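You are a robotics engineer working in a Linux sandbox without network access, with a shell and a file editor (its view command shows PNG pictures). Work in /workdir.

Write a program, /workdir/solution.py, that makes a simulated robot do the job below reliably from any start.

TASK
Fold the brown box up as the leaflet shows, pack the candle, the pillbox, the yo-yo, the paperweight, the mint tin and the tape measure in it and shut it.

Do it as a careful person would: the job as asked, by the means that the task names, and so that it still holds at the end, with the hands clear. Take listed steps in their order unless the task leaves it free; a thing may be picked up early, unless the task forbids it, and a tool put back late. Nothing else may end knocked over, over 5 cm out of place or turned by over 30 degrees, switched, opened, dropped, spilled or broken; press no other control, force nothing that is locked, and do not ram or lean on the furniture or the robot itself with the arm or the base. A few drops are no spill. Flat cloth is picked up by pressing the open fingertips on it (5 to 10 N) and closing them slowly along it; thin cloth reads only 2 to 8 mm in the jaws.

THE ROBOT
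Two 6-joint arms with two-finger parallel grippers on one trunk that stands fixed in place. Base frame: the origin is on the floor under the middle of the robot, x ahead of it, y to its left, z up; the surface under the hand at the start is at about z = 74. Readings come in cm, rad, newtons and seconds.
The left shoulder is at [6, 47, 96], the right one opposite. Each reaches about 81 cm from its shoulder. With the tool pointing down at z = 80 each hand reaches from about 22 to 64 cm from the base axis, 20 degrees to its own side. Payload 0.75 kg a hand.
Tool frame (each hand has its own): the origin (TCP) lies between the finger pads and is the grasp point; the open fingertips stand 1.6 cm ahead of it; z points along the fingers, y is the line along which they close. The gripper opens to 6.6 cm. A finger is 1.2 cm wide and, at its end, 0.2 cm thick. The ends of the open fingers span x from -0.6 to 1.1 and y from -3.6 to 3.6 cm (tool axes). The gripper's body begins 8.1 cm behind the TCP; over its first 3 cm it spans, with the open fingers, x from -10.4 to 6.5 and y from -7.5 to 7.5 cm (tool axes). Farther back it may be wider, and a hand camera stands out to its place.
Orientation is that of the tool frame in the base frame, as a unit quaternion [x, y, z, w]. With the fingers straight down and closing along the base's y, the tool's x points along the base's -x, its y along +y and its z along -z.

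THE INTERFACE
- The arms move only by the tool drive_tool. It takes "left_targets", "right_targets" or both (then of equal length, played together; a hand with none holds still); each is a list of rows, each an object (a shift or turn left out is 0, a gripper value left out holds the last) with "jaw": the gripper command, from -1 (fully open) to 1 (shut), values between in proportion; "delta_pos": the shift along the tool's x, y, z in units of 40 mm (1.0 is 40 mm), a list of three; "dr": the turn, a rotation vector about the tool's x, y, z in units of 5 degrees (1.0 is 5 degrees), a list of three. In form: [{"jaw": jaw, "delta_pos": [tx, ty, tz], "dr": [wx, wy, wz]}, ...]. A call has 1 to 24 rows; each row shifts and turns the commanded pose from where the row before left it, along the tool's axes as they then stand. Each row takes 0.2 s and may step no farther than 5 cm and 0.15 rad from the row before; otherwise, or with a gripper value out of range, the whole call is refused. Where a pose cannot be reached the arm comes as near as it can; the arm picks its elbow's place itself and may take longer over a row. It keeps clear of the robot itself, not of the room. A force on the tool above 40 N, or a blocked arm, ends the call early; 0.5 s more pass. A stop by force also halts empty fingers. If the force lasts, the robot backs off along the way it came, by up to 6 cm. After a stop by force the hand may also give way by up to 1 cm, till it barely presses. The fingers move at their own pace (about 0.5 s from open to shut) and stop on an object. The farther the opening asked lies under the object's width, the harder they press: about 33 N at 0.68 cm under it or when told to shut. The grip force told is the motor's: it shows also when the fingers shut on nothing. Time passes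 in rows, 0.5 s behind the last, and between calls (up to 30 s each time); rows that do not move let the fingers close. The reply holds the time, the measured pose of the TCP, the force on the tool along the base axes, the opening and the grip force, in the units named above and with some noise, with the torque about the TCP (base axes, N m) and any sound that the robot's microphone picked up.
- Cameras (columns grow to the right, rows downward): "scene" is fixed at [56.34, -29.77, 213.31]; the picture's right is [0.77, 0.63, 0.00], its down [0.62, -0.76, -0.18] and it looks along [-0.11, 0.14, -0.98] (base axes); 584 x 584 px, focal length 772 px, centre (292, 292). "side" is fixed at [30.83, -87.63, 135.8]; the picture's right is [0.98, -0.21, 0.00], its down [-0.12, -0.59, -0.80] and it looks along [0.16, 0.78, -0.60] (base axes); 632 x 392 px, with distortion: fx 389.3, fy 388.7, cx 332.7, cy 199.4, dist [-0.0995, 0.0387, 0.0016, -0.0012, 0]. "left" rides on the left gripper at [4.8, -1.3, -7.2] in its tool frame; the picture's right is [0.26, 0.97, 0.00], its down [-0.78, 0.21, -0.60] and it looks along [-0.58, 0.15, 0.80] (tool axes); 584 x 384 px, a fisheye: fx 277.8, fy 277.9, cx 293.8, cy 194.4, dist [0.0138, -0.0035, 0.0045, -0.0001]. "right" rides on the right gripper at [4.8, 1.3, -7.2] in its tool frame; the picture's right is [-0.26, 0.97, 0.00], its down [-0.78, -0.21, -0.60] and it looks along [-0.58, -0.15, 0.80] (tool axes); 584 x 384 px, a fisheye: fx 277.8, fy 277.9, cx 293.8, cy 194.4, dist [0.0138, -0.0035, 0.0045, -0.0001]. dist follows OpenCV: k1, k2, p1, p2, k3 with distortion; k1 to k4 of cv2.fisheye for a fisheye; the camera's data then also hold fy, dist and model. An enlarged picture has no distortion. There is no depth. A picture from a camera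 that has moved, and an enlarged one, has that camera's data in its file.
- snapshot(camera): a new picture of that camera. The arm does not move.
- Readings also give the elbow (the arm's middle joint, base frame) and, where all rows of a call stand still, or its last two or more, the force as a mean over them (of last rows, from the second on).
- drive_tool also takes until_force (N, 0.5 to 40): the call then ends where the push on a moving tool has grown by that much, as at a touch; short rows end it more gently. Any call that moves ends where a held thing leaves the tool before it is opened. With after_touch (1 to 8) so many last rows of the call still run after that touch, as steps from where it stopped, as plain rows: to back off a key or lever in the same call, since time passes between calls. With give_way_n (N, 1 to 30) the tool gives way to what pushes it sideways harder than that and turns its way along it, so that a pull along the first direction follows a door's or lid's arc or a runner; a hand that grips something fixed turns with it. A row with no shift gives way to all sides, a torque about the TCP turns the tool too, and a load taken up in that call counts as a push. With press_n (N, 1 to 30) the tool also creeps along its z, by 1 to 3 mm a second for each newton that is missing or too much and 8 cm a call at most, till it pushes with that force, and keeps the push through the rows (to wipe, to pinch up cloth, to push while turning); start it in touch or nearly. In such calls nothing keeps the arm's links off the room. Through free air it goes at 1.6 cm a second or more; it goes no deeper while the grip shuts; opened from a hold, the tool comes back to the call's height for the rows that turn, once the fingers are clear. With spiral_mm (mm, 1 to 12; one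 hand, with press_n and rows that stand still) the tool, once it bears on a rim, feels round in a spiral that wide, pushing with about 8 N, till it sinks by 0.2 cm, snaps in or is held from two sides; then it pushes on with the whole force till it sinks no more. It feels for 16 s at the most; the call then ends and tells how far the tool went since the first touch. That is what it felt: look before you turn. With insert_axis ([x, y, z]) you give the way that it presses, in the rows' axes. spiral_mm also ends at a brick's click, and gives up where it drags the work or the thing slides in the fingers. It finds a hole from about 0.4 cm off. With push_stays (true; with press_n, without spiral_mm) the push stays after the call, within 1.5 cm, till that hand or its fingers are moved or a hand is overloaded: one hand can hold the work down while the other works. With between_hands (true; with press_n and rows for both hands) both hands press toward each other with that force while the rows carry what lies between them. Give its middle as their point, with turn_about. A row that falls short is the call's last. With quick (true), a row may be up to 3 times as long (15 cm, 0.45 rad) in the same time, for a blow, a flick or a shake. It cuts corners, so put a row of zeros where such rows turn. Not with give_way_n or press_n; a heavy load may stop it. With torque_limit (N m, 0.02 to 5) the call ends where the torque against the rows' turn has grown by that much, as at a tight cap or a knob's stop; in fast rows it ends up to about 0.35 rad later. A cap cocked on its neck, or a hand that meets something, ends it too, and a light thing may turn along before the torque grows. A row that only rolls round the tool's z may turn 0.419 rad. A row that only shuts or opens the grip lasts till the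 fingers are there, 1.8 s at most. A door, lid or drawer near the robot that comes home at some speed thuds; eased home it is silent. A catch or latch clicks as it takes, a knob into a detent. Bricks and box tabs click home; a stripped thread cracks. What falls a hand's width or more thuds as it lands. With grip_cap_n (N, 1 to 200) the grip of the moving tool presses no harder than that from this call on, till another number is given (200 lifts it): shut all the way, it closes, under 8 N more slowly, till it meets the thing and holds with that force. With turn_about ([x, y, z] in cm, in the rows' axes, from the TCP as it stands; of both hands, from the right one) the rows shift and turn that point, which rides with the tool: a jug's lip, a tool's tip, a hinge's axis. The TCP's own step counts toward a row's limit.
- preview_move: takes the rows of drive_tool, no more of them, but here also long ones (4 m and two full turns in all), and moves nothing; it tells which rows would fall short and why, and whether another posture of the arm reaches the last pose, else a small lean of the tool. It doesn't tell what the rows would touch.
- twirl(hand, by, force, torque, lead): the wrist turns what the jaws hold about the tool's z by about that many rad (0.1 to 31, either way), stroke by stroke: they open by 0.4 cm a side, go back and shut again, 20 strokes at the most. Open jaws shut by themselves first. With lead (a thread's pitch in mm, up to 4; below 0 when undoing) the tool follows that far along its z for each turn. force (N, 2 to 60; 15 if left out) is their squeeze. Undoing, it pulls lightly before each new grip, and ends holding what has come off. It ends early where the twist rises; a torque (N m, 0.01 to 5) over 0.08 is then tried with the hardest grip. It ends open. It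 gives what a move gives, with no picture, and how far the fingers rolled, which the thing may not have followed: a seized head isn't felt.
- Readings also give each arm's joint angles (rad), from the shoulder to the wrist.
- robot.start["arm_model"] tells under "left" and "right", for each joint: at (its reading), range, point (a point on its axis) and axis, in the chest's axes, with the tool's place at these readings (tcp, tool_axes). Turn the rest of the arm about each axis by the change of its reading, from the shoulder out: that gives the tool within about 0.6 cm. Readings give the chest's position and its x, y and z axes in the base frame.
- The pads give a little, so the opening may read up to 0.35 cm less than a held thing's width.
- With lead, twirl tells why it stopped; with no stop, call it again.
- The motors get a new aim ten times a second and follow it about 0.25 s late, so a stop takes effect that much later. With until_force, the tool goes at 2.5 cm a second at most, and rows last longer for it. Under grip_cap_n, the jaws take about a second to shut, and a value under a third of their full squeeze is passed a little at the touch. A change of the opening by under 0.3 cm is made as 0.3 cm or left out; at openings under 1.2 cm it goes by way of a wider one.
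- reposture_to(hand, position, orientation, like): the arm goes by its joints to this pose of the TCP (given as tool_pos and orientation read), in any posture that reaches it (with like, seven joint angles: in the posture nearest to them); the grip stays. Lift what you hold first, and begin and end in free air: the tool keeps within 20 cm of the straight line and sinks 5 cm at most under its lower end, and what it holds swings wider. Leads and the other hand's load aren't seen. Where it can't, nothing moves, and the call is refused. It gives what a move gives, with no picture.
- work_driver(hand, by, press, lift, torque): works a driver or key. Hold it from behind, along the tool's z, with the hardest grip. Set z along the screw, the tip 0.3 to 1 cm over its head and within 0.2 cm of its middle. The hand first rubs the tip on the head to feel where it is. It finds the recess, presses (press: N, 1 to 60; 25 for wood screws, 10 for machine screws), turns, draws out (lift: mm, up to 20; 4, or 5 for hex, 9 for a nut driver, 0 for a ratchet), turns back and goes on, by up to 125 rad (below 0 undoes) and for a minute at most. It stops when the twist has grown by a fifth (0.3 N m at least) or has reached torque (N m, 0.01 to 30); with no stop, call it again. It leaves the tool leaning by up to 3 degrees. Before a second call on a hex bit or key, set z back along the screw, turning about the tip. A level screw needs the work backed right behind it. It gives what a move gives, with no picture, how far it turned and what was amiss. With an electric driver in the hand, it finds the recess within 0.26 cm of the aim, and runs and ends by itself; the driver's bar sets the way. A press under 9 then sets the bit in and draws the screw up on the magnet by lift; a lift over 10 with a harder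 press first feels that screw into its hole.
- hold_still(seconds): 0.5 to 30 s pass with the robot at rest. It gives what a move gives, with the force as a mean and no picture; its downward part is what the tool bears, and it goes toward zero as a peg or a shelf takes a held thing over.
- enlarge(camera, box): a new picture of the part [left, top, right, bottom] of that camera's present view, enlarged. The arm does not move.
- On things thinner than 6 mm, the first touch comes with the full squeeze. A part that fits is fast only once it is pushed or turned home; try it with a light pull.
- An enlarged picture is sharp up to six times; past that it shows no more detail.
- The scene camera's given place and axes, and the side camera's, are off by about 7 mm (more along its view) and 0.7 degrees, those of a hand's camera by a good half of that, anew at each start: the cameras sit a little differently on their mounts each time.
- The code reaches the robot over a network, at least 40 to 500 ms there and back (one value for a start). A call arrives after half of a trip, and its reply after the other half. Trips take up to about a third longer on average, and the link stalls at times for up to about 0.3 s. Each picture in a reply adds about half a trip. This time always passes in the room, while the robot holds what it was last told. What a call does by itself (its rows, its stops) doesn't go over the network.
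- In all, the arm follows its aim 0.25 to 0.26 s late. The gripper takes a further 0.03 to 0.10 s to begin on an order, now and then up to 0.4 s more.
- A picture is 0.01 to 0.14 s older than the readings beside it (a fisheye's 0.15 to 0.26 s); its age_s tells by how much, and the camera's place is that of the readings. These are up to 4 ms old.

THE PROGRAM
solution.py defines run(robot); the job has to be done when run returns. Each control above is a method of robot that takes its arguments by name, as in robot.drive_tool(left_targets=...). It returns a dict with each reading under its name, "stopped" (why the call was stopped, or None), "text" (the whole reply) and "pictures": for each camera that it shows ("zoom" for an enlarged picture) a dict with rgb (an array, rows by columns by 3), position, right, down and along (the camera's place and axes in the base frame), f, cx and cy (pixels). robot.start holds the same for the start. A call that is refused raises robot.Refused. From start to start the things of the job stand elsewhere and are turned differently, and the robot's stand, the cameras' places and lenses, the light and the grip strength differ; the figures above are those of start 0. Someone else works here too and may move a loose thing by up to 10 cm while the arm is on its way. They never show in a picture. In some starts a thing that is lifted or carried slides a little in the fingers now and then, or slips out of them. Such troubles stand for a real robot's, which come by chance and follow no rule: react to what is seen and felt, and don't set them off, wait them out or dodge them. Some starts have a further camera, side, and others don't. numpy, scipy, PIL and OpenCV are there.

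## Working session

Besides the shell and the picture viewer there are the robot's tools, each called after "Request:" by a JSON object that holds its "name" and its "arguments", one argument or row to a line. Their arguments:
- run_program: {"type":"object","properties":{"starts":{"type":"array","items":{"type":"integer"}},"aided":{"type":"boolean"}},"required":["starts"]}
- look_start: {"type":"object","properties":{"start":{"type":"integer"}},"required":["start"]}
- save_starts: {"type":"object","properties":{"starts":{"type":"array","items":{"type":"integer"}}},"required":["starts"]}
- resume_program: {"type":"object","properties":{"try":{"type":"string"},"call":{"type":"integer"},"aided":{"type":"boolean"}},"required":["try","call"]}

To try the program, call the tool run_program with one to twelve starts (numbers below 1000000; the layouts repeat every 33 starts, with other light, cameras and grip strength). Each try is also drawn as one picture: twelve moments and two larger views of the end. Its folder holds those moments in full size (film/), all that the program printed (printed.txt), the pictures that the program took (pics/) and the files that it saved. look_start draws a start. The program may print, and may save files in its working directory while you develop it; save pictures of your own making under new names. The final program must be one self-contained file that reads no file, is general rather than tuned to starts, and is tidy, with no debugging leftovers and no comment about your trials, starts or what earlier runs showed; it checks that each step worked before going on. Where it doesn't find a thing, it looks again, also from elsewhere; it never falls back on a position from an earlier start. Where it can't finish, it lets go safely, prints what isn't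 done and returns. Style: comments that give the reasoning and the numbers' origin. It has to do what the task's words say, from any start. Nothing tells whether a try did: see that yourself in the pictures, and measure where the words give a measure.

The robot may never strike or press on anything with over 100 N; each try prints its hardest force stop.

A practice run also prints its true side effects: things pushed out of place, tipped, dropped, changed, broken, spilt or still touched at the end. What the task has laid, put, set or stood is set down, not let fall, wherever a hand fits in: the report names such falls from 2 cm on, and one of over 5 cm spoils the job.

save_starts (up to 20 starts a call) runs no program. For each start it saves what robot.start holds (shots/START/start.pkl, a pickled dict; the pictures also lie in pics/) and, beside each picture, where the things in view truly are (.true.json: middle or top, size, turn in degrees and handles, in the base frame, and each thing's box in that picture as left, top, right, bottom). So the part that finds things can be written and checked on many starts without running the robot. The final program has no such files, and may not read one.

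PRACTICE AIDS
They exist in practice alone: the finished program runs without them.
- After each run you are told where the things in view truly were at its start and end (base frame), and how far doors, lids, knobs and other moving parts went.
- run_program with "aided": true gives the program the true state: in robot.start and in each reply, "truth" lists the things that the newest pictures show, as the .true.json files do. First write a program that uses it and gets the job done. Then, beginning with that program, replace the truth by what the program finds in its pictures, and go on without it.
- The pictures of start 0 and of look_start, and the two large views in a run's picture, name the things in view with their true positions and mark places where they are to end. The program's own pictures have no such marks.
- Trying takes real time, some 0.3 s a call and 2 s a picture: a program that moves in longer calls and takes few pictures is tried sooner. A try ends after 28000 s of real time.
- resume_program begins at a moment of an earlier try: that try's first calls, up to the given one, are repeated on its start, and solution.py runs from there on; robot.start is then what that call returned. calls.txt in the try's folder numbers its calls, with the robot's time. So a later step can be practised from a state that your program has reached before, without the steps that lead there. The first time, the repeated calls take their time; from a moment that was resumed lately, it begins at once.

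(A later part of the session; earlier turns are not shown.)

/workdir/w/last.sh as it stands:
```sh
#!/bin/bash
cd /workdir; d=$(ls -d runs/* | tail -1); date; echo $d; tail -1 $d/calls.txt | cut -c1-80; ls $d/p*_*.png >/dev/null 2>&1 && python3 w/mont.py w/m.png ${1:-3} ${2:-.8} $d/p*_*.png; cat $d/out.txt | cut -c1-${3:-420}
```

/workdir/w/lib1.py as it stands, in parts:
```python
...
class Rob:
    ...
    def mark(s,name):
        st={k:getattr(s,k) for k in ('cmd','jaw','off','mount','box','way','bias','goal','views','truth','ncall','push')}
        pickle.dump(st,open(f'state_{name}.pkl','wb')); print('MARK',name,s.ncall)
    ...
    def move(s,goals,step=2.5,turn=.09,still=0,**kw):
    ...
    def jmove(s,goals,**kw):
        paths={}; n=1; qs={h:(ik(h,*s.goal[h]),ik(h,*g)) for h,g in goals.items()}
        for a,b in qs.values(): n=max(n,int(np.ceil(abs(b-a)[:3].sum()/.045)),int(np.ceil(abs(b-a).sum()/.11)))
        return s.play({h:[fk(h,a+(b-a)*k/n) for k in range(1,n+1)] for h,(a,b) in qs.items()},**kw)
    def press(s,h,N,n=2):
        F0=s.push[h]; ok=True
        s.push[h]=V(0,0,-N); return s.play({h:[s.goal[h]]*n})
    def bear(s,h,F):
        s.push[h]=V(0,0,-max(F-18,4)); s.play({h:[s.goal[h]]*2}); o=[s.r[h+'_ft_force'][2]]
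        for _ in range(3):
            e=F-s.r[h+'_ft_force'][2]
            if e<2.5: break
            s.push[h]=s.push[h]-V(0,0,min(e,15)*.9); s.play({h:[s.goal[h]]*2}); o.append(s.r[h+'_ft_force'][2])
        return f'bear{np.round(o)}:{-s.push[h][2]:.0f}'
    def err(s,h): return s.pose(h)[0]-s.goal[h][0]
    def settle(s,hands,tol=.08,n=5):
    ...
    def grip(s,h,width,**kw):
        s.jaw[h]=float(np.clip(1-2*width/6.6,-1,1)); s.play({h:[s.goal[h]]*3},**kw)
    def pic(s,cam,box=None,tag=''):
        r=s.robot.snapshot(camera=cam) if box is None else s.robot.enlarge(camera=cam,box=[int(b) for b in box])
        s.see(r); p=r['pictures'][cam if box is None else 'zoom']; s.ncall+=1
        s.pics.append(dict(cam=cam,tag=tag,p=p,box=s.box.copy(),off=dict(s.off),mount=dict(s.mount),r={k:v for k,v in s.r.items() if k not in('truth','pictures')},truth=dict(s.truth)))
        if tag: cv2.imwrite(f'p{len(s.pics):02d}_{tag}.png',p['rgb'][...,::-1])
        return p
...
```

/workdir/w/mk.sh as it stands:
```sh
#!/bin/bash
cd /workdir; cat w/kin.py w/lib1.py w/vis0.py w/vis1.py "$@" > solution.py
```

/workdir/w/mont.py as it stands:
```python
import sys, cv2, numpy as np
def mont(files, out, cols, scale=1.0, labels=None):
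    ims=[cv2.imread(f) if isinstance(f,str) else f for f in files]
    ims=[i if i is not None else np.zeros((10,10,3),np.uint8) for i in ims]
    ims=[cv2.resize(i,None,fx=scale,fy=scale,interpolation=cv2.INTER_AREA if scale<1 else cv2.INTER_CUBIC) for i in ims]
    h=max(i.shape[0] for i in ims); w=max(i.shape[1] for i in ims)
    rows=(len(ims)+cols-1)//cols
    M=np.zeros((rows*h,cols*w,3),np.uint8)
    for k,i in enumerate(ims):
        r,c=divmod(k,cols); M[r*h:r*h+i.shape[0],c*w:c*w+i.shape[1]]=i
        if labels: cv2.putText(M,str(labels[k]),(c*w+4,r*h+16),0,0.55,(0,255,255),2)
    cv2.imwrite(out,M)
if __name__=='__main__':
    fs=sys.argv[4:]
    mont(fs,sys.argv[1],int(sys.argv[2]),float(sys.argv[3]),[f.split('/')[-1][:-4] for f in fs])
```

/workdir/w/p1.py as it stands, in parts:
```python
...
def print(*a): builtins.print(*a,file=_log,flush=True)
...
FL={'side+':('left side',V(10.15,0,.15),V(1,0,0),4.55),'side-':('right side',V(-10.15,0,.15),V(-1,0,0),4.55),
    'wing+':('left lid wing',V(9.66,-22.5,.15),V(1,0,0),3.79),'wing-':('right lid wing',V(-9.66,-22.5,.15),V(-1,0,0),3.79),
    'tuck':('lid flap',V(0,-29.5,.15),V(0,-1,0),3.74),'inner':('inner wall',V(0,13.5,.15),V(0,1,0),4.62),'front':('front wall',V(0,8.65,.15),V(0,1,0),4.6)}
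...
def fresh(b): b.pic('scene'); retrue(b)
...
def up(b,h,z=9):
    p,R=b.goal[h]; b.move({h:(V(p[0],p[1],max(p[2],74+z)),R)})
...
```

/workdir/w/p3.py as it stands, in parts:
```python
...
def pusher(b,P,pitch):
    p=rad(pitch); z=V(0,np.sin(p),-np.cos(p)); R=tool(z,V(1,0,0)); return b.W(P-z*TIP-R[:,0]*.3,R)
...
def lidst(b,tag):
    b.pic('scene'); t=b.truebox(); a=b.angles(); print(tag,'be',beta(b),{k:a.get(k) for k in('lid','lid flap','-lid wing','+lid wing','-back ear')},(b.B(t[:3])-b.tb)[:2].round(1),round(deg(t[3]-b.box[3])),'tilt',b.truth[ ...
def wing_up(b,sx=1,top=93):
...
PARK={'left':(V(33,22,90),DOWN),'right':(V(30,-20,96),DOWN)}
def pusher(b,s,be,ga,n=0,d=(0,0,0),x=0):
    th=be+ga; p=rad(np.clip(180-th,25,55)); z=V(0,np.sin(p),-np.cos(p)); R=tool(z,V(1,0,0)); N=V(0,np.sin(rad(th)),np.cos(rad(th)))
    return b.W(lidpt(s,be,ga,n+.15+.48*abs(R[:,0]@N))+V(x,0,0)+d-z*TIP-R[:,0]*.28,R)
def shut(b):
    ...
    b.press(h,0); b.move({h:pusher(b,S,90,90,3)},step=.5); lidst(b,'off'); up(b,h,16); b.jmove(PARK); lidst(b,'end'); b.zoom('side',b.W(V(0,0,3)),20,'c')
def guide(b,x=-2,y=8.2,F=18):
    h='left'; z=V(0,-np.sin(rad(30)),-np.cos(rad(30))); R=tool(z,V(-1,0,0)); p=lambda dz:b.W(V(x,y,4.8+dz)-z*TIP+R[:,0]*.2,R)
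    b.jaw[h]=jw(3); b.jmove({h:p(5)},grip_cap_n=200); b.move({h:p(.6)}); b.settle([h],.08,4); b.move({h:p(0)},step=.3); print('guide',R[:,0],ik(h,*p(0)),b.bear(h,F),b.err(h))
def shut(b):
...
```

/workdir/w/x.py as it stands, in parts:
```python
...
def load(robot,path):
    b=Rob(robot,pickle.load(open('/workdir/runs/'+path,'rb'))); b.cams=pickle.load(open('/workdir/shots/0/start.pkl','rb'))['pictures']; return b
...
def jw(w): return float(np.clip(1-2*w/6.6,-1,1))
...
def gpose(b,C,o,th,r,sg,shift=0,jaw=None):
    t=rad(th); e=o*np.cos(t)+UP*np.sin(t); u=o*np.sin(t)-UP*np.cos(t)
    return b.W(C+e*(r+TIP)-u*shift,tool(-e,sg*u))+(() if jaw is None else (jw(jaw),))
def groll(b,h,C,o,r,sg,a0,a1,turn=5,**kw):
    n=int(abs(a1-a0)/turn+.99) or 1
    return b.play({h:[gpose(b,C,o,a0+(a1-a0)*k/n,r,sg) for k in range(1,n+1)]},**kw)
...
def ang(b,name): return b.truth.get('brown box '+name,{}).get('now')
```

```bash
cd /workdir; cat >> w/p3.py <<'E'
def set_flap(b,k,to):
    h='right'; name,C,o,L=FL[k]; b.pic('scene'); a0=ang(b,name); sg=-1 if k!='wing-' else 1
    if k=='tuck': sg=-1
    b.jaw[h]=jw(3); b.jmove({h:gpose(b,C,o,a0,8,sg)},grip_cap_n=200); b.move({h:gpose(b,C,o,a0,1.8,sg)}); b.settle([h],.15,2); b.grip(h,0)
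    groll(b,h,C,o,1.8,sg,a0,to); b.pic('scene'); m=ang(b,name); groll(b,h,C,o,1.8,sg,to,to+28); b.grip(h,3); up(b,h,10); b.pic('scene'); print(k,a0,'to',m,'rest',ang(b,name))
E
sed -i 's/def guide(b,x=-2,y=8.2,F=18):/def guide(b,x=-2,y=8.25,F=18,t=22):/; s/z=V(0,-np.sin(rad(30)),-np.cos(rad(30))); R=tool(z,V(-1,0,0)); p=lambda dz:b.W(V(x,y,4.8/z=V(0,-np.sin(rad(t)),-np.cos(rad(t))); R=tool(z,V(-1,0,0)); p=lambda dz:b.W(V(x,y,4.8/' w/p3.py
cat > w/e9.py <<'E'
def main(robot):
    b=load(robot,"041_start0/state_homed.pkl"); b.tb=V(.22,.07,0); set_flap(b,'tuck',45); wing_up(b); b.press('left',0); up(b,'left',12); b.jmove({'right':PARK['right']}); b.mark('back')
    P=shut(b); fresh(b); h='right'; S=12.5
    for g in(88,90): b.move({h:P(S,90,g)}); b.settle([h],.1,2); lidst(b,f'dwell{g} {b.err(h)}')
    print(b.bear(h,18)); b.press(h,0)
    for n in(.5,1,2,4): b.move({h:P(S,90,90,n)},step=.5); lidst(b,f'off{n}')
    b.robot.hold_still(seconds=10); lidst(b,'later')
E
w/mk.sh w/x.py w/p1.py w/p2.py w/p3.py w/e9.py
```

```text
(no output)
```

Request:
{"name": "resume_program", "arguments": {
  "try": "041_start0",
  "call": 780,
  "aided": true
}}

```text
start 0: the program ran to its end; ended at 1218 s after 94 calls; force stops 4, the hardest at 52 N; side effects: favour box flap is still touched; picture: runs/047_start0/film.png
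truly, at the start (base frame, cm): brown box middle [41.4, -15.2, 74.1], turned -172.0 degrees; candle middle [34.2, 22.2, 76.2], turned -90.0 degrees; brown box inside top [41.5, -15.3, 74.3], turned -172.0 degrees; pillbox middle [34.2, 13.2, 75.8], turned -90.0 degrees; yo-yo middle [43.2, 22.1, 76.2], turned -90.0 degrees; paperweight middle [43.2, 13.1, 75.9], turned -90.0 degrees; mint tin middle [52.2, 22.1, 75.7], turned -90.0 degrees; tape measure middle [51.9, 13.1, 75.7], turned -90.0 degrees; blue kit board middle [43.2, 17.6, 74.4], turned -90.0 degrees; brown box right front ear middle [27.7, -5.7, 74.1], turned to -0.0 degrees (shut 90.0, open 0.0); brown box wall top middle [39.7, -1.8, 74.1], turned to -0.0 degrees (shut 90.0, open 0.0); brown box front wall middle [40.0, -4.3, 74.1], turned to -0.0 degrees (shut 90.0, open 0.0); brown box inner wall middle [39.3, 0.8, 74.1], turned to 0.0 degrees (shut 90.0, open 0.0); brown box right side middle [29.1, -16.8, 74.1], turned to 0.0 degrees (shut 90.0, open 0.0); brown box left front ear middle [52.3, -2.4, 74.1], turned to -0.0 degrees (shut 90.0, open 0.0); brown box right back ear middle [30.6, -27.6, 74.1], turned to 0.0 degrees (shut 90.0, open 0.0)
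truly, at the end (base frame, cm): brown box middle [39.3, -9.6, 74.1], turned -172.0 degrees; candle middle [34.2, 22.2, 76.2], turned -90.0 degrees; brown box inside top [39.4, -9.8, 74.3], turned -172.0 degrees; pillbox middle [38.0, 15.5, 75.8], turned -91.0 degrees; yo-yo middle [43.2, 22.1, 76.2], turned -90.0 degrees; paperweight middle [43.2, 13.1, 75.9], turned -90.0 degrees; mint tin middle [52.2, 22.1, 75.7], turned -90.0 degrees; tape measure middle [51.9, 13.1, 75.7], turned -90.0 degrees; brown box lid flap middle [38.2, -1.5, 84.3], turned to -3.5 degrees (shut 90.0, open 0.0); brown box lid middle [39.5, -10.9, 81.2], turned to 76.8 degrees (shut 90.0, open 0.0); brown box wall top middle [38.2, -1.4, 78.6], turned to 94.7 degrees (shut 90.0, open 0.0); brown box left lid wing middle [49.1, -8.7, 79.6], turned to 87.5 degrees (shut 90.0, open 0.0); brown box front wall middle [38.1, -1.0, 76.4], turned to 89.4 degrees (shut 90.0, open 0.0); brown box inner wall middle [38.2, -1.7, 76.4], turned to 84.4 degrees (shut 90.0, open 0.0); brown box left side middle [49.4, -8.2, 76.4], turned to 89.7 degrees (shut 90.0, open 0.0); brown box right front ear middle [31.0, -2.4, 76.4], turned to 89.6 degrees (shut 90.0, open 0.0)
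truly, parts that move: brown box right front ear turns from 90 (shut) to 0 (open) degrees: -0 at the start, -0 to 90 on the way, 89.6 at the end; brown box wall top turns from 90 (shut) to 0 (open) degrees: -0 at the start, -0 to 94.7 on the way, 94.7 at the end; brown box front wall turns from 90 (shut) to 0 (open) degrees: -0 at the start, -0 to 90.6 on the way, 89.4 at the end; brown box inner wall turns from 90 (shut) to 0 (open) degrees: 0 at the start, 0 to 91.1 on the way, 84.4 at the end; brown box right side turns from 90 (shut) to 0 (open) degrees: 0 at the start, 0 to 90.4 on the way, 90.3 at the end; brown box left front ear turns from 90 (shut) to 0 (open) degrees: -0 at the start, -0 to -0 on the way, -0 at the end; brown box right back ear turns from 90 (shut) to 0 (open) degrees: 0 at the start, 0 to 94 on the way, 94 at the end; brown box left side turns from 90 (shut) to 0 (open) degrees: 89.1 at the start, 89.1 to 89.8 on the way, 89.7 at the end
```

```bash
cd /workdir; w/last.sh 3 .8 200
```

```text
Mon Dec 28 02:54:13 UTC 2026
runs/047_start0
874 1218.0 s snapshot
  ! stops so far: 5, the hardest at 40 N
tuck 92.9 to 43.7 rest 72.9
[array([0.09, 0.6 , 1.79, 0.62, 0.81, 1.21]), array([0.31, 0.47, 1.67, 0.11, 0.98, 1.82]), array([ 0.56,  0.58,  1.34, -0.21,  1.36,  2.19]), array([ 0.77,  1.05,  0.54, -0.47,  1.97,  2.25])]
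31 be 26 {'lid': 5.5, 'lid flap': 72.9, '-lid wing': 93.8, '+lid wing': 88.8, '-back ear': 94.0} [ 0.1 -0.1] 0 tilt 0 0.26 [0.8, 2.4, -11.7]
62 be 58 {'lid': 4.0, 'lid flap': 72.9, '-lid wing': 93.8, '+lid wing': 88.8, '-back ear': 94.0} [ 0.1 -0.1] 0 tilt 0 0.22 [-12.7, -8.1, -5.8]
93 be 87 {'lid': 2.3, 'lid flap': 72.9, '-lid wing': 93.8, '+lid wing': 87.5, '-back ear': 94.0} [0.3 0. ] 2 tilt 0 0.22 [-17.1, -20.5, -5.7]
rest be 29 {'lid': None, 'lid flap': 72.9, '-lid wing': 93.8, '+lid wing': 85.8, '-back ear': 94.0} [-0.  -0.1] 0 tilt 0 3.03 [1.7, 0.1, -6.0]
MARK back 811
guide [ 0.   -0.93  0.37] [0.95 0.8  1.23 0.3  0.81 2.35] bear[10. 13. 16.]:15 [-0.04 -0.22 -0.06]
at be 30 {'lid': None, 'lid flap': 72.9, '-lid wing': 93.8, '+lid wing': 85.8, '-back ear': 94.0} [0. 0.] 0 tilt 0 4.03 [2.6, -0.8, 4.5]
55,4 [ 0.  -0.   0.3] be 57 {'lid': 2.5, 'lid flap': 72.9, '-lid wing': 93.8, '+lid wing': 85.8, '-back ear': 94.0} [0. 0.] 0 tilt 0 4.03 [1.5, -0.3, -6.1]
88,10 [0.6 0.  0.3] be 89 {'lid': 7.5, 'lid flap': 72.9, '-lid wing': 93.8, '+lid wing': 85.8, '-back ear': 94.0} [0. 0.] 0 tilt 0 4.03 [-6.8, -5.2, 2.7]
89,30 [ 0.8 -0.   0.4] be 92 {'lid': 26.3, 'lid flap': 72.9, '-lid wing': 93.8, '+lid wing': 85.8, '-back ear': 94.0} [0.  0.1] 0 tilt 0 4.03 [-7.6, -4.4, 2.8]
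89,55 [ 0.1  0.  -0.1] be 92 {'lid': 52.7, 'lid flap': 72.9, '-lid wing': 93.8, '+lid wing': 86.6, '-back ear': 94.0} [0.  0.1] 0 tilt 0 4.03 [-1.1, -2.3, 3.3]
  ! stops so far: 6, the hardest at 40 N
  ! stopped in row 1 (right hand): the force on the tool passed its limit at 40 N (the readings are from after the stop); the commanded pose is now the measured one
STOP stopped in row 1 (right hand): the force on the tool passed its limit at 40 N (the readings are from after the stop); the commanded pose is now the measured one
88,70 [0. 0. 0.] be 91 {'lid': 67.9, 'lid flap': 68.2, '-lid wing': 93.8, '+lid wing': 87.3, '-back ear': 94.0} [0.8 0.6] 3 tilt 0 4.07 [-4.2, -4.1, 1.2]
  ! stops so far: 7, the hardest at 44 N
  ! stopped in row 3 (right hand): the force on the tool passed its limit at 44 N (the readings are from after the stop); the commanded pose is now the measured one
STOP stopped in row 3 (right hand): the force on the tool passed its limit at 44 N (the readings are from after the stop); the commanded pose is now the measured one
87,75 [0. 0. 0.] be 94 {'lid': 68.0, 'lid flap': 68.4, '-lid wing': 93.8, '+lid wing': 87.3, '-back ear': 94.0} [1.2 0.9] 3 tilt 0 4.07 [1.0, -0.6, 1.8]
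  ! stops so far: 8, the hardest at 45 N
  ! stopped in row 3 (right hand): the force on the tool passed its limit at 45 N (the readings are from after the stop); the commanded pose is now the measured one
STOP stopped in row 3 (right hand): the force on the tool passed its limit at 45 N (the readings are from after the stop); the commanded pose is now the measured one
86,79 [0. 0. 0.] be 98 {'lid': 67.8, 'lid flap': 69.3, '-lid wing': 93.7, '+lid wing': 87.4, '-back ear': 94.0} [1.5 1.1] 3 tilt 0 4.03 [-1.6, -1.5, -0.1]
  ! stops so far: 9, the hardest at 52 N
  ! stopped in row 3 (right hand): the force on the tool passed its limit at 52 N (the readings are from after the stop); the commanded pose is now the measured one
STOP stopped in row 3 (right hand): the force on the tool passed its limit at 52 N (the readings are from after the stop); the commanded pose is now the measured one
86,83 [0. 0. 0.] be 102 {'lid': 67.9, 'lid flap': 70.6, '-lid wing': 93.7, '+lid wing': 87.4, '-back ear': 94.0} [1.7 1.5] 3 tilt 0 4.07 [-0.3, -0.2, 3.2]
left off be 101 {'lid': 67.6, 'lid flap': 72.5, '-lid wing': 93.7, '+lid wing': 87.4, '-back ear': 94.0} [1.9 1.4] 4 tilt 0 4.03 [-0.4, -0.1, 0.0]
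87,86 [-0.7  0.8 -1.4] be 106 {'lid': 88.6, 'lid flap': -3.3, '-lid wing': 93.7, '+lid wing': 87.6, '-back ear': 94.0} [-0.2  1.2] 4 tilt 0 4.03 [-3.9, -7.8, 15.1]
MARK down 853
dwell88 [-0.4   0.22 -0.12] be 104 {'lid': 88.6, 'lid flap': 10.1, '-lid wing': 93.7, '+lid wing': 87.6, '-back ear': 94.0} [0.1 1. ] 5 tilt 0 4.03 [5.7, 7.4, -2.2]
dwell90 [ 0.03 -0.06 -0.37] be 101 {'lid': 94.5, 'lid flap': -55.7, '-lid wing': 93.7, '+lid wing': 87.6, '-back ear': 94.0} [0.5 1. ] 5 tilt 0 4.03 [9.9, 9.8, -3.8]
bear[28.]:4
off0.5 be 98 {'lid': 89.4, 'lid flap': -11.5, '-lid wing': 93.7, '+lid wing': 87.6, '-back ear': 94.0} [0.7 0.9] 5 tilt 0 4.03 [0.1, 1.1, -7.4]
off1 be 100 {'lid': 85.2, 'lid flap': -9.3, '-lid wing': 93.7, '+lid wing': 87.6, '-back ear': 94.0} [0.9 1.1] 4 tilt 0 4.03 [0.8, 0.7, -6.9]
off2 be 100 {'lid': 80.5, 'lid flap': -9.3, '-lid wing': 93.7, '+lid wing': 87.5, '-back ear': 94.0} [0.9 1.1] 4 tilt 0 4.03 [3.1, 2.3, -7.2]
off4 be 99 {'lid': 77.7, 'lid flap': -5.7, '-lid wing': 93.7, '+lid wing': 87.5, '-back ear': 94.0} [0.9 1.1] 4 tilt 0 4.03 [1.1, 1.5, -7.8]
later be 99 {'lid': 76.8, 'lid flap': -3.5, '-lid wing': 93.7, '+lid wing': 87.5, '-back ear': 94.0} [0.9 1.1] 4 tilt 0 4.03 [1.1, 1.5, -7.8]
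```

```bash
cd /workdir; sed -i 's/def guide(b,x=-2,y=8.25,F=18,t=22):/def guide(b,x=-2,y=8.25,F=18,t=30):/' w/p3.py; sed -i "s/set_flap(b,'tuck',45)/set_flap(b,'tuck',55)/" w/e9.py; w/mk.sh w/x.py w/p1.py w/p2.py w/p3.py w/e9.py; python3 w/mont.py w/m2.png 2 1 runs/047_start0/p*_c.png
```

```text
(no output)
```

View /workdir/w/m2.png

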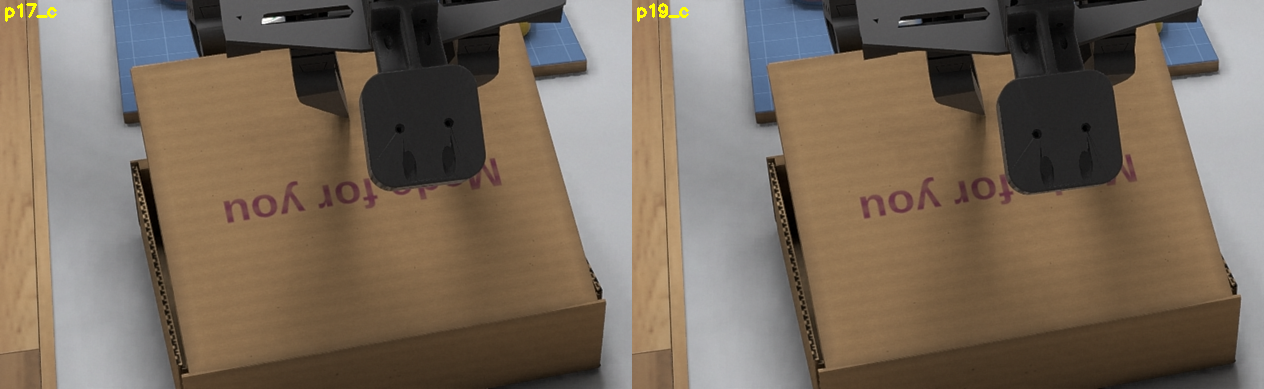

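Request:
{"name": "resume_program", "arguments": {
  "try": "041_start0",
  "call": 780,
  "aided": true
}}

```text
start 0: the program ran to its end; ended at 1222 s after 98 calls; force stops 0; side effects: favour box lid is still touched; picture: runs/048_start0/film.png
truly, at the start (base frame, cm): brown box middle [41.4, -15.2, 74.1], turned -172.0 degrees; candle middle [34.2, 22.2, 76.2], turned -90.0 degrees; brown box inside top [41.5, -15.3, 74.3], turned -172.0 degrees; pillbox middle [34.2, 13.2, 75.8], turned -90.0 degrees; yo-yo middle [43.2, 22.1, 76.2], turned -90.0 degrees; paperweight middle [43.2, 13.1, 75.9], turned -90.0 degrees; mint tin middle [52.2, 22.1, 75.7], turned -90.0 degrees; tape measure middle [51.9, 13.1, 75.7], turned -90.0 degrees; blue kit board middle [43.2, 17.6, 74.4], turned -90.0 degrees; brown box right front ear middle [27.7, -5.7, 74.1], turned to -0.0 degrees (shut 90.0, open 0.0); brown box wall top middle [39.7, -1.8, 74.1], turned to -0.0 degrees (shut 90.0, open 0.0); brown box front wall middle [40.0, -4.3, 74.1], turned to -0.0 degrees (shut 90.0, open 0.0); brown box inner wall middle [39.3, 0.8, 74.1], turned to 0.0 degrees (shut 90.0, open 0.0); brown box right side middle [29.1, -16.8, 74.1], turned to 0.0 degrees (shut 90.0, open 0.0); brown box left front ear middle [52.3, -2.4, 74.1], turned to -0.0 degrees (shut 90.0, open 0.0); brown box right back ear middle [30.6, -27.6, 74.1], turned to 0.0 degrees (shut 90.0, open 0.0)
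truly, at the end (base frame, cm): brown box middle [37.9, -10.2, 74.1], turned 180.0 degrees; candle middle [34.2, 22.2, 76.2], turned -90.0 degrees; brown box inside top [37.9, -10.4, 74.3], turned 180.0 degrees; pillbox middle [38.0, 15.5, 75.8], turned -91.0 degrees; yo-yo middle [43.2, 22.1, 76.2], turned -90.0 degrees; paperweight middle [43.2, 13.1, 75.9], turned -90.0 degrees; mint tin middle [52.2, 22.1, 75.7], turned -90.0 degrees; tape measure middle [51.9, 13.1, 75.7], turned -90.0 degrees; brown box lid flap middle [37.9, -3.6, 83.1], turned to 91.6 degrees (shut 90.0, open 0.0); brown box lid middle [37.9, -11.8, 81.7], turned to 73.1 degrees (shut 90.0, open 0.0); brown box wall top middle [37.9, -1.9, 78.6], turned to 91.2 degrees (shut 90.0, open 0.0); brown box front wall middle [37.9, -1.5, 76.4], turned to 89.4 degrees (shut 90.0, open 0.0); brown box inner wall middle [37.9, -2.3, 76.4], turned to 87.9 degrees (shut 90.0, open 0.0); brown box left lid wing middle [47.7, -10.9, 80.2], turned to 87.2 degrees (shut 90.0, open 0.0); brown box left side middle [48.1, -10.3, 76.4], turned to 89.5 degrees (shut 90.0, open 0.0); brown box right lid wing middle [28.3, -10.8, 80.2], turned to 93.7 degrees (shut 90.0, open 0.0)
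truly, parts that move: brown box right front ear turns from 90 (shut) to 0 (open) degrees: -0 at the start, -0 to 89.6 on the way, 89.6 at the end; brown box wall top turns from 90 (shut) to 0 (open) degrees: -0 at the start, -0 to 91.2 on the way, 91.2 at the end; brown box front wall turns from 90 (shut) to 0 (open) degrees: -0 at the start, -0 to 89.4 on the way, 89.4 at the end; brown box inner wall turns from 90 (shut) to 0 (open) degrees: 0 at the start, 0 to 91.1 on the way, 87.9 at the end; brown box right side turns from 90 (shut) to 0 (open) degrees: 0 at the start, 0 to 90.4 on the way, 90.3 at the end; brown box left front ear turns from 90 (shut) to 0 (open) degrees: -0 at the start, -0 to -0 on the way, -0 at the end; brown box right back ear turns from 90 (shut) to 0 (open) degrees: 0 at the start, 0 to 94 on the way, 94 at the end; brown box left side turns from 90 (shut) to 0 (open) degrees: 89.1 at the start, 89.1 to 89.5 on the way, 89.5 at the end
```

```bash
cd /workdir; w/last.sh 3 .8 160 | tail -22
```

```text
MARK back 811
guide [ 0.   -0.87  0.5 ] [0.92 0.76 1.38 0.53 0.65 2.12] bear[ 6. 11. 16.]:21 [ 0.05 -0.16 -0.18]
at be 33 {'lid': -0.7, 'lid flap': 82.7, '-lid wing': 93.8, '+lid wing': 85.8, '-back ear': 94.0} [-0.1  0.4] 0 tilt 0 4.03 [2.1, -1.2, 4.7]
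55,4 [0.1 0.  0.4] be 60 {'lid': 2.4, 'lid flap': 82.7, '-lid wing': 93.8, '+lid wing': 85.8, '-back ear': 94.0} [-0.1  0.4] 0 tilt 0 4.03 [0.1, -1.2, -6.9]
88,10 [0.5 0.  0.3] be 94 {'lid': 7.4, 'lid flap': 82.7, '-lid wing': 93.8, '+lid wing': 85.8, '-back ear': 94.0} [-0.1  0.4] 0 tilt 0 4.03 [-7.4, -3.3, 2.4]
89,30 [0.7 0.  0.3] be 96 {'lid': 25.1, 'lid flap': 82.7, '-lid wing': 93.8, '+lid wing': 85.8, '-back ear': 94.0} [-0.1  0.4] 0 tilt 0 4.03 [-7.3, -5.8, 1.5]
89,55 [-0.1 -0.  -0.1] be 96 {'lid': 51.8, 'lid flap': 82.7, '-lid wing': 93.8, '+lid wing': 86.7, '-back ear': 94.0} [-0.1  0.5] 0 tilt 0 4.03 [-0.2, -0.5, 3.8
88,70 [ 0.1 -0.1 -0. ] be 96 {'lid': 65.9, 'lid flap': 93.2, '-lid wing': 93.8, '+lid wing': 87.0, '-back ear': 94.0} [-0.1  0.5] 0 tilt 0 4.03 [-7.9, -7.5, 2.8
87,75 [0.4 0.2 0.3] be 97 {'lid': 68.7, 'lid flap': 101.5, '-lid wing': 93.8, '+lid wing': 87.1, '-back ear': 94.0} [-0.1  0.5] 0 tilt 0 4.07 [-8.4, -9.5, 6.3]
86,79 [0.5 0.4 0.5] be 97 {'lid': 71.2, 'lid flap': 107.1, '-lid wing': 93.8, '+lid wing': 87.1, '-back ear': 94.0} [-0.1  0.5] 0 tilt 0 4.07 [0.4, -3.0, 8.6]
86,83 [0.4 0.5 0.5] be 98 {'lid': 76.7, 'lid flap': 115.2, '-lid wing': 93.8, '+lid wing': 87.2, '-back ear': 94.0} [-0.1  0.7] 0 tilt 0 4.03 [-5.9, -5.8, 4.6]
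left off be 102 {'lid': 77.7, 'lid flap': 93.2, '-lid wing': 93.8, '+lid wing': 87.3, '-back ear': 94.0} [-0.3  1.1] -1 tilt 0 4.03 [-4.7, -4.7, 4.3]
87,86 [0.2 0.6 0.3] be 103 {'lid': 81.9, 'lid flap': 93.6, '-lid wing': 93.8, '+lid wing': 87.3, '-back ear': 94.0} [-0.3  1.1] -1 tilt 0 4.03 [-8.7, -7.4, 2.8]
MARK down 854
dwell88 [ 0.05 -0.06  0.16] be 96 {'lid': 86.7, 'lid flap': 92.9, '-lid wing': 93.8, '+lid wing': 87.5, '-back ear': 94.0} [-0.5  0.5] 0 tilt 0 4.03 [-0.4, 0.8,
dwell90 [-0.    0.09  0.18] be 94 {'lid': 88.1, 'lid flap': 92.8, '-lid wing': 93.8, '+lid wing': 87.5, '-back ear': 94.0} [-0.7  0.3] 1 tilt 0 4.03 [0.3, 2.6, 
bear[ 4. 10. 15. 17.]:27
off0.5 be 93 {'lid': 86.6, 'lid flap': 91.6, '-lid wing': 93.8, '+lid wing': 87.5, '-back ear': 94.0} [-0.5  0.5] 1 tilt 0 4.03 [0.1, 1.0, -6.6]
off1 be 93 {'lid': 84.9, 'lid flap': 91.6, '-lid wing': 93.8, '+lid wing': 87.4, '-back ear': 94.0} [-0.5  0.5] 1 tilt 0 4.03 [1.6, 1.8, -7.4]
off2 be 92 {'lid': 81.3, 'lid flap': 91.6, '-lid wing': 93.8, '+lid wing': 87.4, '-back ear': 94.0} [-0.5  0.5] 1 tilt 0 4.03 [1.2, 1.4, -8.4]
off4 be 92 {'lid': 74.3, 'lid flap': 91.6, '-lid wing': 93.8, '+lid wing': 87.3, '-back ear': 94.0} [-0.5  0.6] 1 tilt 0 4.03 [0.6, 0.8, -7.4]
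later be 92 {'lid': 73.1, 'lid flap': 91.6, '-lid wing': 93.8, '+lid wing': 87.2, '-back ear': 94.0} [-0.5  0.6] 1 tilt 0 4.03 [0.6, 0.8, -7.4]
```

```bash
cd /workdir
cat > w/e9.py <<'E'
def main(robot):
    b=load(robot,"046_start0/state_down.pkl"); b.tb=V(.22,.07,0); fresh(b); h='right'; S=12.5; P=lambda *a:pusher(b,*a,x=2)
    b.move({h:P(S,90,91)}); b.bear(h,15); lidst(b,'held')
    for k in range(6): b.robot.hold_still(seconds=30)
    b.press(h,0)
    for g in(85,75,65,55,45): b.move({h:P(S,90,g)},step=.7); lidst(b,f'off{g}')
    b.move({h:P(S,60,40,3)},step=.7); lidst(b,'free')
E
w/mk.sh w/x.py w/p1.py w/p2.py w/p3.py w/e9.py
```

```text
(no output)
```

Request:
{"name": "resume_program", "arguments": {
  "try": "046_start0",
  "call": 1070,
  "aided": true
}}

```text
start 0: the program ran to its end; ended at 1822 s after 24 calls; force stops 0; side effects: candle was let fall 2 cm into its place; picture: runs/049_start0/film.png
truly, at the start (base frame, cm): brown box middle [41.4, -15.2, 74.1], turned -172.0 degrees; candle middle [34.2, 22.2, 76.2], turned -90.0 degrees; brown box inside top [41.5, -15.3, 74.3], turned -172.0 degrees; pillbox middle [34.2, 13.2, 75.8], turned -90.0 degrees; yo-yo middle [43.2, 22.1, 76.2], turned -90.0 degrees; paperweight middle [43.2, 13.1, 75.9], turned -90.0 degrees; mint tin middle [52.2, 22.1, 75.7], turned -90.0 degrees; tape measure middle [51.9, 13.1, 75.7], turned -90.0 degrees; blue kit board middle [43.2, 17.6, 74.4], turned -90.0 degrees; brown box right front ear middle [27.7, -5.7, 74.1], turned to -0.0 degrees (shut 90.0, open 0.0); brown box wall top middle [39.7, -1.8, 74.1], turned to -0.0 degrees (shut 90.0, open 0.0); brown box front wall middle [40.0, -4.3, 74.1], turned to -0.0 degrees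 (shut 90.0, open 0.0); brown box inner wall middle [39.3, 0.8, 74.1], turned to 0.0 degrees (shut 90.0, open 0.0); brown box right side middle [29.1, -16.8, 74.1], turned to 0.0 degrees (shut 90.0, open 0.0); brown box left front ear middle [52.3, -2.4, 74.1], turned to -0.0 degrees (shut 90.0, open 0.0); brown box right back ear middle [30.6, -27.6, 74.1], turned to 0.0 degrees (shut 90.0, open 0.0)
truly, at the end (base frame, cm): brown box middle [39.2, -11.3, 74.1], turned -179.0 degrees; candle middle [34.9, 22.1, 76.2], turned -93.0 degrees; brown box inside top [39.2, -11.5, 74.3], turned -179.0 degrees; pillbox middle [39.1, -13.8, 75.2], turned 156.0 degrees; yo-yo middle [32.1, -8.3, 75.6], turned 152.0 degrees; paperweight middle [33.8, -15.0, 75.3], turned -180.0 degrees; mint tin middle [38.8, -8.3, 75.1], turned 91.0 degrees; tape measure middle [45.0, -8.2, 75.2], turned 90.0 degrees; brown box lid middle [39.4, -19.6, 85.4], turned to 57.5 degrees (shut 90.0, open 0.0); brown box wall top middle [39.0, -2.9, 78.7], turned to 89.2 degrees (shut 90.0, open 0.0); brown box lid flap middle [39.3, -15.0, 92.2], turned to 92.0 degrees (shut 90.0, open 0.0); brown box front wall middle [39.0, -2.6, 76.4], turned to 89.3 degrees (shut 90.0, open 0.0); brown box inner wall middle [39.0, -3.3, 76.5], turned to 89.9 degrees (shut 90.0, open 0.0); brown box left lid wing middle [49.2, -17.7, 85.0], turned to 85.9 degrees (shut 90.0, open 0.0); brown box right lid wing middle [29.7, -18.1, 85.0], turned to 90.0 degrees (shut 90.0, open 0.0); brown box back wall middle [39.4, -21.3, 76.0], turned to 53.8 degrees (shut 90.0, open 0.0)
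truly, parts that move: brown box right front ear turns from 90 (shut) to 0 (open) degrees: -0 at the start, -0 to -0 on the way, -0 at the end; brown box wall top turns from 90 (shut) to 0 (open) degrees: -0 at the start, -0 to 89.2 on the way, 89.2 at the end; brown box front wall turns from 90 (shut) to 0 (open) degrees: -0 at the start, -0 to 90.6 on the way, 89.3 at the end; brown box inner wall turns from 90 (shut) to 0 (open) degrees: 0 at the start, 0 to 90.8 on the way, 89.9 at the end; brown box right side turns from 90 (shut) to 0 (open) degrees: 0 at the start, 0 to 90.4 on the way, 90.3 at the end; brown box left front ear turns from 90 (shut) to 0 (open) degrees: -0 at the start, -0 to -0 on the way, -0 at the end; brown box right back ear turns from 90 (shut) to 0 (open) degrees: 0 at the start, 0 to 93.5 on the way, 93.5 at the end; brown box right lid wing turns from 90 (shut) to 0 (open) degrees: 93.7 at the start, 90 to 93.7 on the way, 90 at the end
```

```bash
cd /workdir; w/last.sh 3 .8 160 | tail -22
```

```text
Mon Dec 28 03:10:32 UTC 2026
runs/049_start0
1094 1822.0 s snapshot
  ! stops so far: 6, the hardest at 40 N
held be 93 {'lid': 91.7, 'lid flap': 92.9, '-lid wing': 93.7, '+lid wing': 87.6, '-back ear': 93.5} [0.1 0.2] 0 tilt 0 4.03 [-5.3, -7.1, 14.7]
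off85 be 92 {'lid': 83.4, 'lid flap': 92.0, '-lid wing': 90.0, '+lid wing': 87.4, '-back ear': 93.5} [0.2 0.4] 0 tilt 0 4.03 [4.5, 4.7, -6.1]
off75 be 91 {'lid': 76.6, 'lid flap': 92.0, '-lid wing': 90.0, '+lid wing': 87.3, '-back ear': 93.5} [0.2 0.4] 0 tilt 0 4.03 [8.5, 7.8, -6.0]
off65 be 89 {'lid': 69.6, 'lid flap': 92.0, '-lid wing': 90.0, '+lid wing': 87.2, '-back ear': 93.5} [0.2 0.4] 0 tilt 0 4.03 [10.4, 8.5, -2.6]
off55 be 87 {'lid': 63.1, 'lid flap': 92.0, '-lid wing': 90.0, '+lid wing': 87.1, '-back ear': 93.5} [0.2 0.4] 0 tilt 0 4.03 [10.3, 8.0, -4.7]
off45 be 80 {'lid': 59.9, 'lid flap': 92.0, '-lid wing': 90.0, '+lid wing': 86.2, '-back ear': 93.5} [0.2 0.4] 0 tilt 0 4.03 [9.6, 6.8, -5.7]
free be 58 {'lid': 57.5, 'lid flap': 92.0, '-lid wing': 90.0, '+lid wing': 85.9, '-back ear': 93.5} [0.2 0.4] 0 tilt 0 4.03 [10.6, 3.3, -5.2]
```

```bash
cd /workdir; sed -i 's/for k in range(6): b.robot/for k in range(24): b.robot/; s/for g in(85,75,65,55,45)/for g in(85,75,60,45)/' w/e9.py; w/mk.sh w/x.py w/p1.py w/p2.py w/p3.py w/e9.py
```

```text
(no output)
```

Request:
{"name": "resume_program", "arguments": {
  "try": "046_start0",
  "call": 1070,
  "aided": true
}}

```text
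start 0: the program ran to its end; ended at 2372 s after 40 calls; force stops 0; side effects: candle was let fall 2 cm into its place; picture: runs/050_start0/film.png
truly, at the start (base frame, cm): brown box middle [41.4, -15.2, 74.1], turned -172.0 degrees; candle middle [34.2, 22.2, 76.2], turned -90.0 degrees; brown box inside top [41.5, -15.3, 74.3], turned -172.0 degrees; pillbox middle [34.2, 13.2, 75.8], turned -90.0 degrees; yo-yo middle [43.2, 22.1, 76.2], turned -90.0 degrees; paperweight middle [43.2, 13.1, 75.9], turned -90.0 degrees; mint tin middle [52.2, 22.1, 75.7], turned -90.0 degrees; tape measure middle [51.9, 13.1, 75.7], turned -90.0 degrees; blue kit board middle [43.2, 17.6, 74.4], turned -90.0 degrees; brown box right front ear middle [27.7, -5.7, 74.1], turned to -0.0 degrees (shut 90.0, open 0.0); brown box wall top middle [39.7, -1.8, 74.1], turned to -0.0 degrees (shut 90.0, open 0.0); brown box front wall middle [40.0, -4.3, 74.1], turned to -0.0 degrees (shut 90.0, open 0.0); brown box inner wall middle [39.3, 0.8, 74.1], turned to 0.0 degrees (shut 90.0, open 0.0); brown box right side middle [29.1, -16.8, 74.1], turned to 0.0 degrees (shut 90.0, open 0.0); brown box left front ear middle [52.3, -2.4, 74.1], turned to -0.0 degrees (shut 90.0, open 0.0); brown box right back ear middle [30.6, -27.6, 74.1], turned to 0.0 degrees (shut 90.0, open 0.0)
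truly, at the end (base frame, cm): brown box middle [39.2, -11.2, 74.1], turned -178.0 degrees; candle middle [34.9, 22.1, 76.2], turned -93.0 degrees; yo-yo middle [32.1, -8.3, 75.6], turned 153.0 degrees; mint tin middle [38.8, -8.2, 75.1], turned 91.0 degrees; tape measure middle [45.0, -8.1, 75.2], turned 91.0 degrees; brown box lid middle [39.5, -19.5, 85.4], turned to 57.5 degrees (shut 90.0, open 0.0); brown box wall top middle [38.9, -2.8, 78.7], turned to 89.1 degrees (shut 90.0, open 0.0); brown box lid flap middle [39.4, -14.9, 92.2], turned to 92.1 degrees (shut 90.0, open 0.0); brown box front wall middle [38.9, -2.5, 76.4], turned to 89.3 degrees (shut 90.0, open 0.0); brown box inner wall middle [39.0, -3.2, 76.5], turned to 90.0 degrees (shut 90.0, open 0.0); brown box left lid wing middle [49.3, -17.5, 85.0], turned to 85.9 degrees (shut 90.0, open 0.0); brown box right lid wing middle [29.8, -18.2, 85.0], turned to 90.0 degrees (shut 90.0, open 0.0); brown box back wall middle [39.6, -21.2, 76.0], turned to 53.8 degrees (shut 90.0, open 0.0); brown box right side middle [29.1, -11.5, 76.4], turned to 90.1 degrees (shut 90.0, open 0.0); brown box left side middle [49.4, -10.8, 76.4], turned to 89.5 degrees (shut 90.0, open 0.0); blue kit board middle [43.2, 17.7, 74.4], turned -90.0 degrees
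truly, parts that move: brown box right front ear turns from 90 (shut) to 0 (open) degrees: -0 at the start, -0 to -0 on the way, -0 at the end; brown box wall top turns from 90 (shut) to 0 (open) degrees: -0 at the start, -0 to 89.2 on the way, 89.1 at the end; brown box front wall turns from 90 (shut) to 0 (open) degrees: -0 at the start, -0 to 89.3 on the way, 89.3 at the end; brown box inner wall turns from 90 (shut) to 0 (open) degrees: 0 at the start, 0 to 90 on the way, 90 at the end; brown box right side turns from 90 (shut) to 0 (open) degrees: 0 at the start, 0 to 90.3 on the way, 90.1 at the end; brown box left front ear turns from 90 (shut) to 0 (open) degrees: -0 at the start, -0 to -0 on the way, -0 at the end; brown box right back ear turns from 90 (shut) to 0 (open) degrees: 0 at the start, 0 to 0 on the way, 0 at the end; brown box lid turns from 90 (shut) to 0 (open) degrees: 85.6 at the start, 57.5 to 91.7 on the way, 57.5 at the end
```

```bash
cd /workdir; w/last.sh 3 .8 160 | tail -22
```

```text
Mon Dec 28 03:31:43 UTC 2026
runs/050_start0
1110 2371.8 s snapshot
  ! stops so far: 6, the hardest at 40 N
held be 94 {'lid': 91.7, 'lid flap': 93.0, '-lid wing': 90.1, '+lid wing': 87.6, '-back ear': 93.5} [0. 0.] 0 tilt 0 4.03 [-0.8, -3.2, 13.8]
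off85 be 93 {'lid': 83.5, 'lid flap': 92.1, '-lid wing': 90.0, '+lid wing': 87.4, '-back ear': 93.5} [0. 0.] 0 tilt 0 4.03 [4.0, 4.6, -7.1]
off75 be 92 {'lid': 76.1, 'lid flap': 92.1, '-lid wing': 90.0, '+lid wing': 87.3, '-back ear': 93.5} [0.2 0.5] 1 tilt 0 4.03 [9.7, 9.0, -5.4]
off60 be 89 {'lid': 65.7, 'lid flap': 92.1, '-lid wing': 90.0, '+lid wing': 87.1, '-back ear': 93.5} [0.2 0.5] 1 tilt 0 4.03 [10.1, 8.8, -5.7]
off45 be 81 {'lid': 59.9, 'lid flap': 92.1, '-lid wing': 90.0, '+lid wing': 86.2, '-back ear': 93.5} [0.2 0.5] 1 tilt 0 4.03 [10.4, 5.7, -4.7]
free be 59 {'lid': 57.5, 'lid flap': 92.1, '-lid wing': 90.0, '+lid wing': 85.9, '-back ear': 93.5} [0.2 0.5] 1 tilt 0 4.03 [9.4, 2.2, -5.6]
```

```bash
cd /workdir
cat w/map.py; ls shots/0 shots/0/pics; python3 - <<'E'
import json,glob
for s in range(20):
    T={}
    for f in glob.glob(f'/workdir/shots/{s}/pics/*.true.json'):
        d=json.load(open(f)); d=d if isinstance(d,list) else d.get('things',d)
        for x in d: T[x['name']]=x
    g=lambda n:(T[n].get('centre'),T[n].get('size'),T[n].get('yaw')) if n in T else None
    print(s,g('brown box'),g('blue kit board'),g('box leaflet'),[n for n in T if not n.startswith(('brown box','blue kit','box leaf')) and n not in('candle','pillbox','yo-yo','paperweight','mint tin','tape measure')])
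E
```

```text
import pickle,json,glob,sys
exec(open('w/kin.py').read()); exec(open('w/lib1.py').read()); exec(open('w/vis0.py').read())
sys.path.insert(0,'w'); from mont import mont
ims=[]
for s in range(20):
    st=pickle.load(open(f'shots/{s}/start.pkl','rb')); c=Cam(st['pictures']['scene'])
    k=3; X,Y=np.meshgrid(np.arange(95,-5,-1/k),np.arange(60,-80,-1/k),indexing='ij')
    uv=c.project(np.stack([X,Y,np.full_like(X,74)],-1)).astype(np.float32)
    im=cv2.remap(c.img[...,::-1].copy(),uv[...,0],uv[...,1],cv2.INTER_LINEAR)
    px=lambda x,y:(int((60-y)*k),int((95-x)*k))
    for y,col in((47,(0,255,0)),(-47,(0,0,255))):
        cv2.circle(im,px(6,y),int(60.6*k),col,1); cv2.circle(im,px(6,y),int(74*k),col,1)
    ims.append(im)
    T={t['name']:t for t in json.load(open(glob.glob(f'shots/{s}/pics/*scene.true.json')[0]))['things']}
    b=T.get('brown box'); o=T.get('blue kit board')
    print(s,b and (b['centre'][:2],round((b['yaw']+360)%360-180)),o and (o['centre'][:2],o['yaw']), b and round(np.hypot(b['centre'][0]-6,b['centre'][1]-47)))
mont(ims,'w/m.png',5,.9,list(range(20)))
shots/0:
pics
start.pkl

shots/0/pics:
000_left.json
000_left.png
000_left.true.json
000_right.json
000_right.png
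000_right.true.json
000_scene.json
000_scene.png
000_scene.true.json
000_side.json
000_side.png
000_side.true.json
0 ([41.4, -15.2, 74.1], [20.3, 17.3, 0.3], -172.0) ([43.2, 17.6, 74.4], [19.0, 28.0, 0.9], -90.0) None []
1 ([44.0, -12.8, 74.1], [20.3, 17.3, 0.3], 177.0) ([42.9, 20.4, 74.4], [19.0, 28.0, 0.9], 95.0) None []
2 ([44.5, -8.4, 74.1], [20.3, 17.3, 0.3], 170.0) None None []
3 ([27.2, -34.8, 74.1], [20.3, 17.3, 0.3], 127.0) None None []
4 ([40.2, -18.7, 74.1], [20.3, 17.3, 0.3], -160.0) ([43.4, 13.2, 74.4], [19.0, 28.0, 0.9], -84.0) None []
5 ([40.5, -11.8, 74.1], [20.3, 17.3, 0.3], -169.0) ([43.1, 18.1, 74.4], [19.0, 28.0, 0.9], -89.0) None []
6 ([44.5, -16.4, 74.1], [20.3, 17.3, 0.3], -157.0) ([43.6, 19.0, 74.4], [19.0, 28.0, 0.9], -98.0) None ['towel basket', 'dishtowel']
7 ([39.7, -10.1, 74.1], [20.3, 17.3, 0.3], 170.0) ([43.8, 21.0, 74.4], [19.0, 28.0, 0.9], -92.0) None ['towel basket', 'dishtowel']
8 ([46.0, -13.5, 74.1], [20.3, 17.3, 0.3], -179.0) ([44.0, 19.2, 74.4], [19.0, 28.0, 0.9], -88.0) None []
9 ([41.6, -8.2, 74.1], [20.3, 17.3, 0.3], 150.0) None None []
10 ([45.9, -13.0, 74.1], [20.3, 17.3, 0.3], 148.0) ([43.1, 17.7, 74.4], [19.0, 28.0, 0.9], -88.0) None []
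11 ([42.8, -26.4, 74.1], [20.3, 17.3, 0.3], 151.0) ([44.2, 11.0, 74.4], [19.0, 28.0, 0.9], -88.0) None []
12 ([41.3, -26.9, 74.1], [20.3, 17.3, 0.3], -163.0) ([52.7, 9.7, 74.4], [19.0, 28.0, 0.9], -81.0) None []
13 ([31.6, -13.0, 74.1], [20.3, 17.3, 0.3], 179.0) None None []
14 ([46.0, -7.6, 74.1], [20.3, 17.3, 0.3], 178.0) ([44.5, 24.5, 74.4], [19.0, 28.0, 0.9], -90.0) None []
15 ([47.0, -21.6, 74.1], [20.3, 17.3, 0.3], -176.0) ([42.0, 18.0, 74.4], [19.0, 28.0, 0.9], -176.0) None []
16 ([41.4, -8.8, 74.1], [20.3, 17.3, 0.3], 164.0) None None []
17 ([44.5, -6.4, 74.1], [20.3, 17.3, 0.3], 171.0) ([36.1, 31.8, 74.4], [19.0, 28.0, 0.9], 176.0) None []
18 ([47.3, -24.5, 74.1], [20.3, 17.3, 0.3], -165.0) ([48.6, 9.0, 74.4], [19.0, 28.0, 0.9], -88.0) None []
19 ([43.5, -23.3, 74.1], [20.3, 17.3, 0.3], -172.0) ([40.9, 16.1, 74.4], [19.0, 28.0, 0.9], 172.0) None []
```

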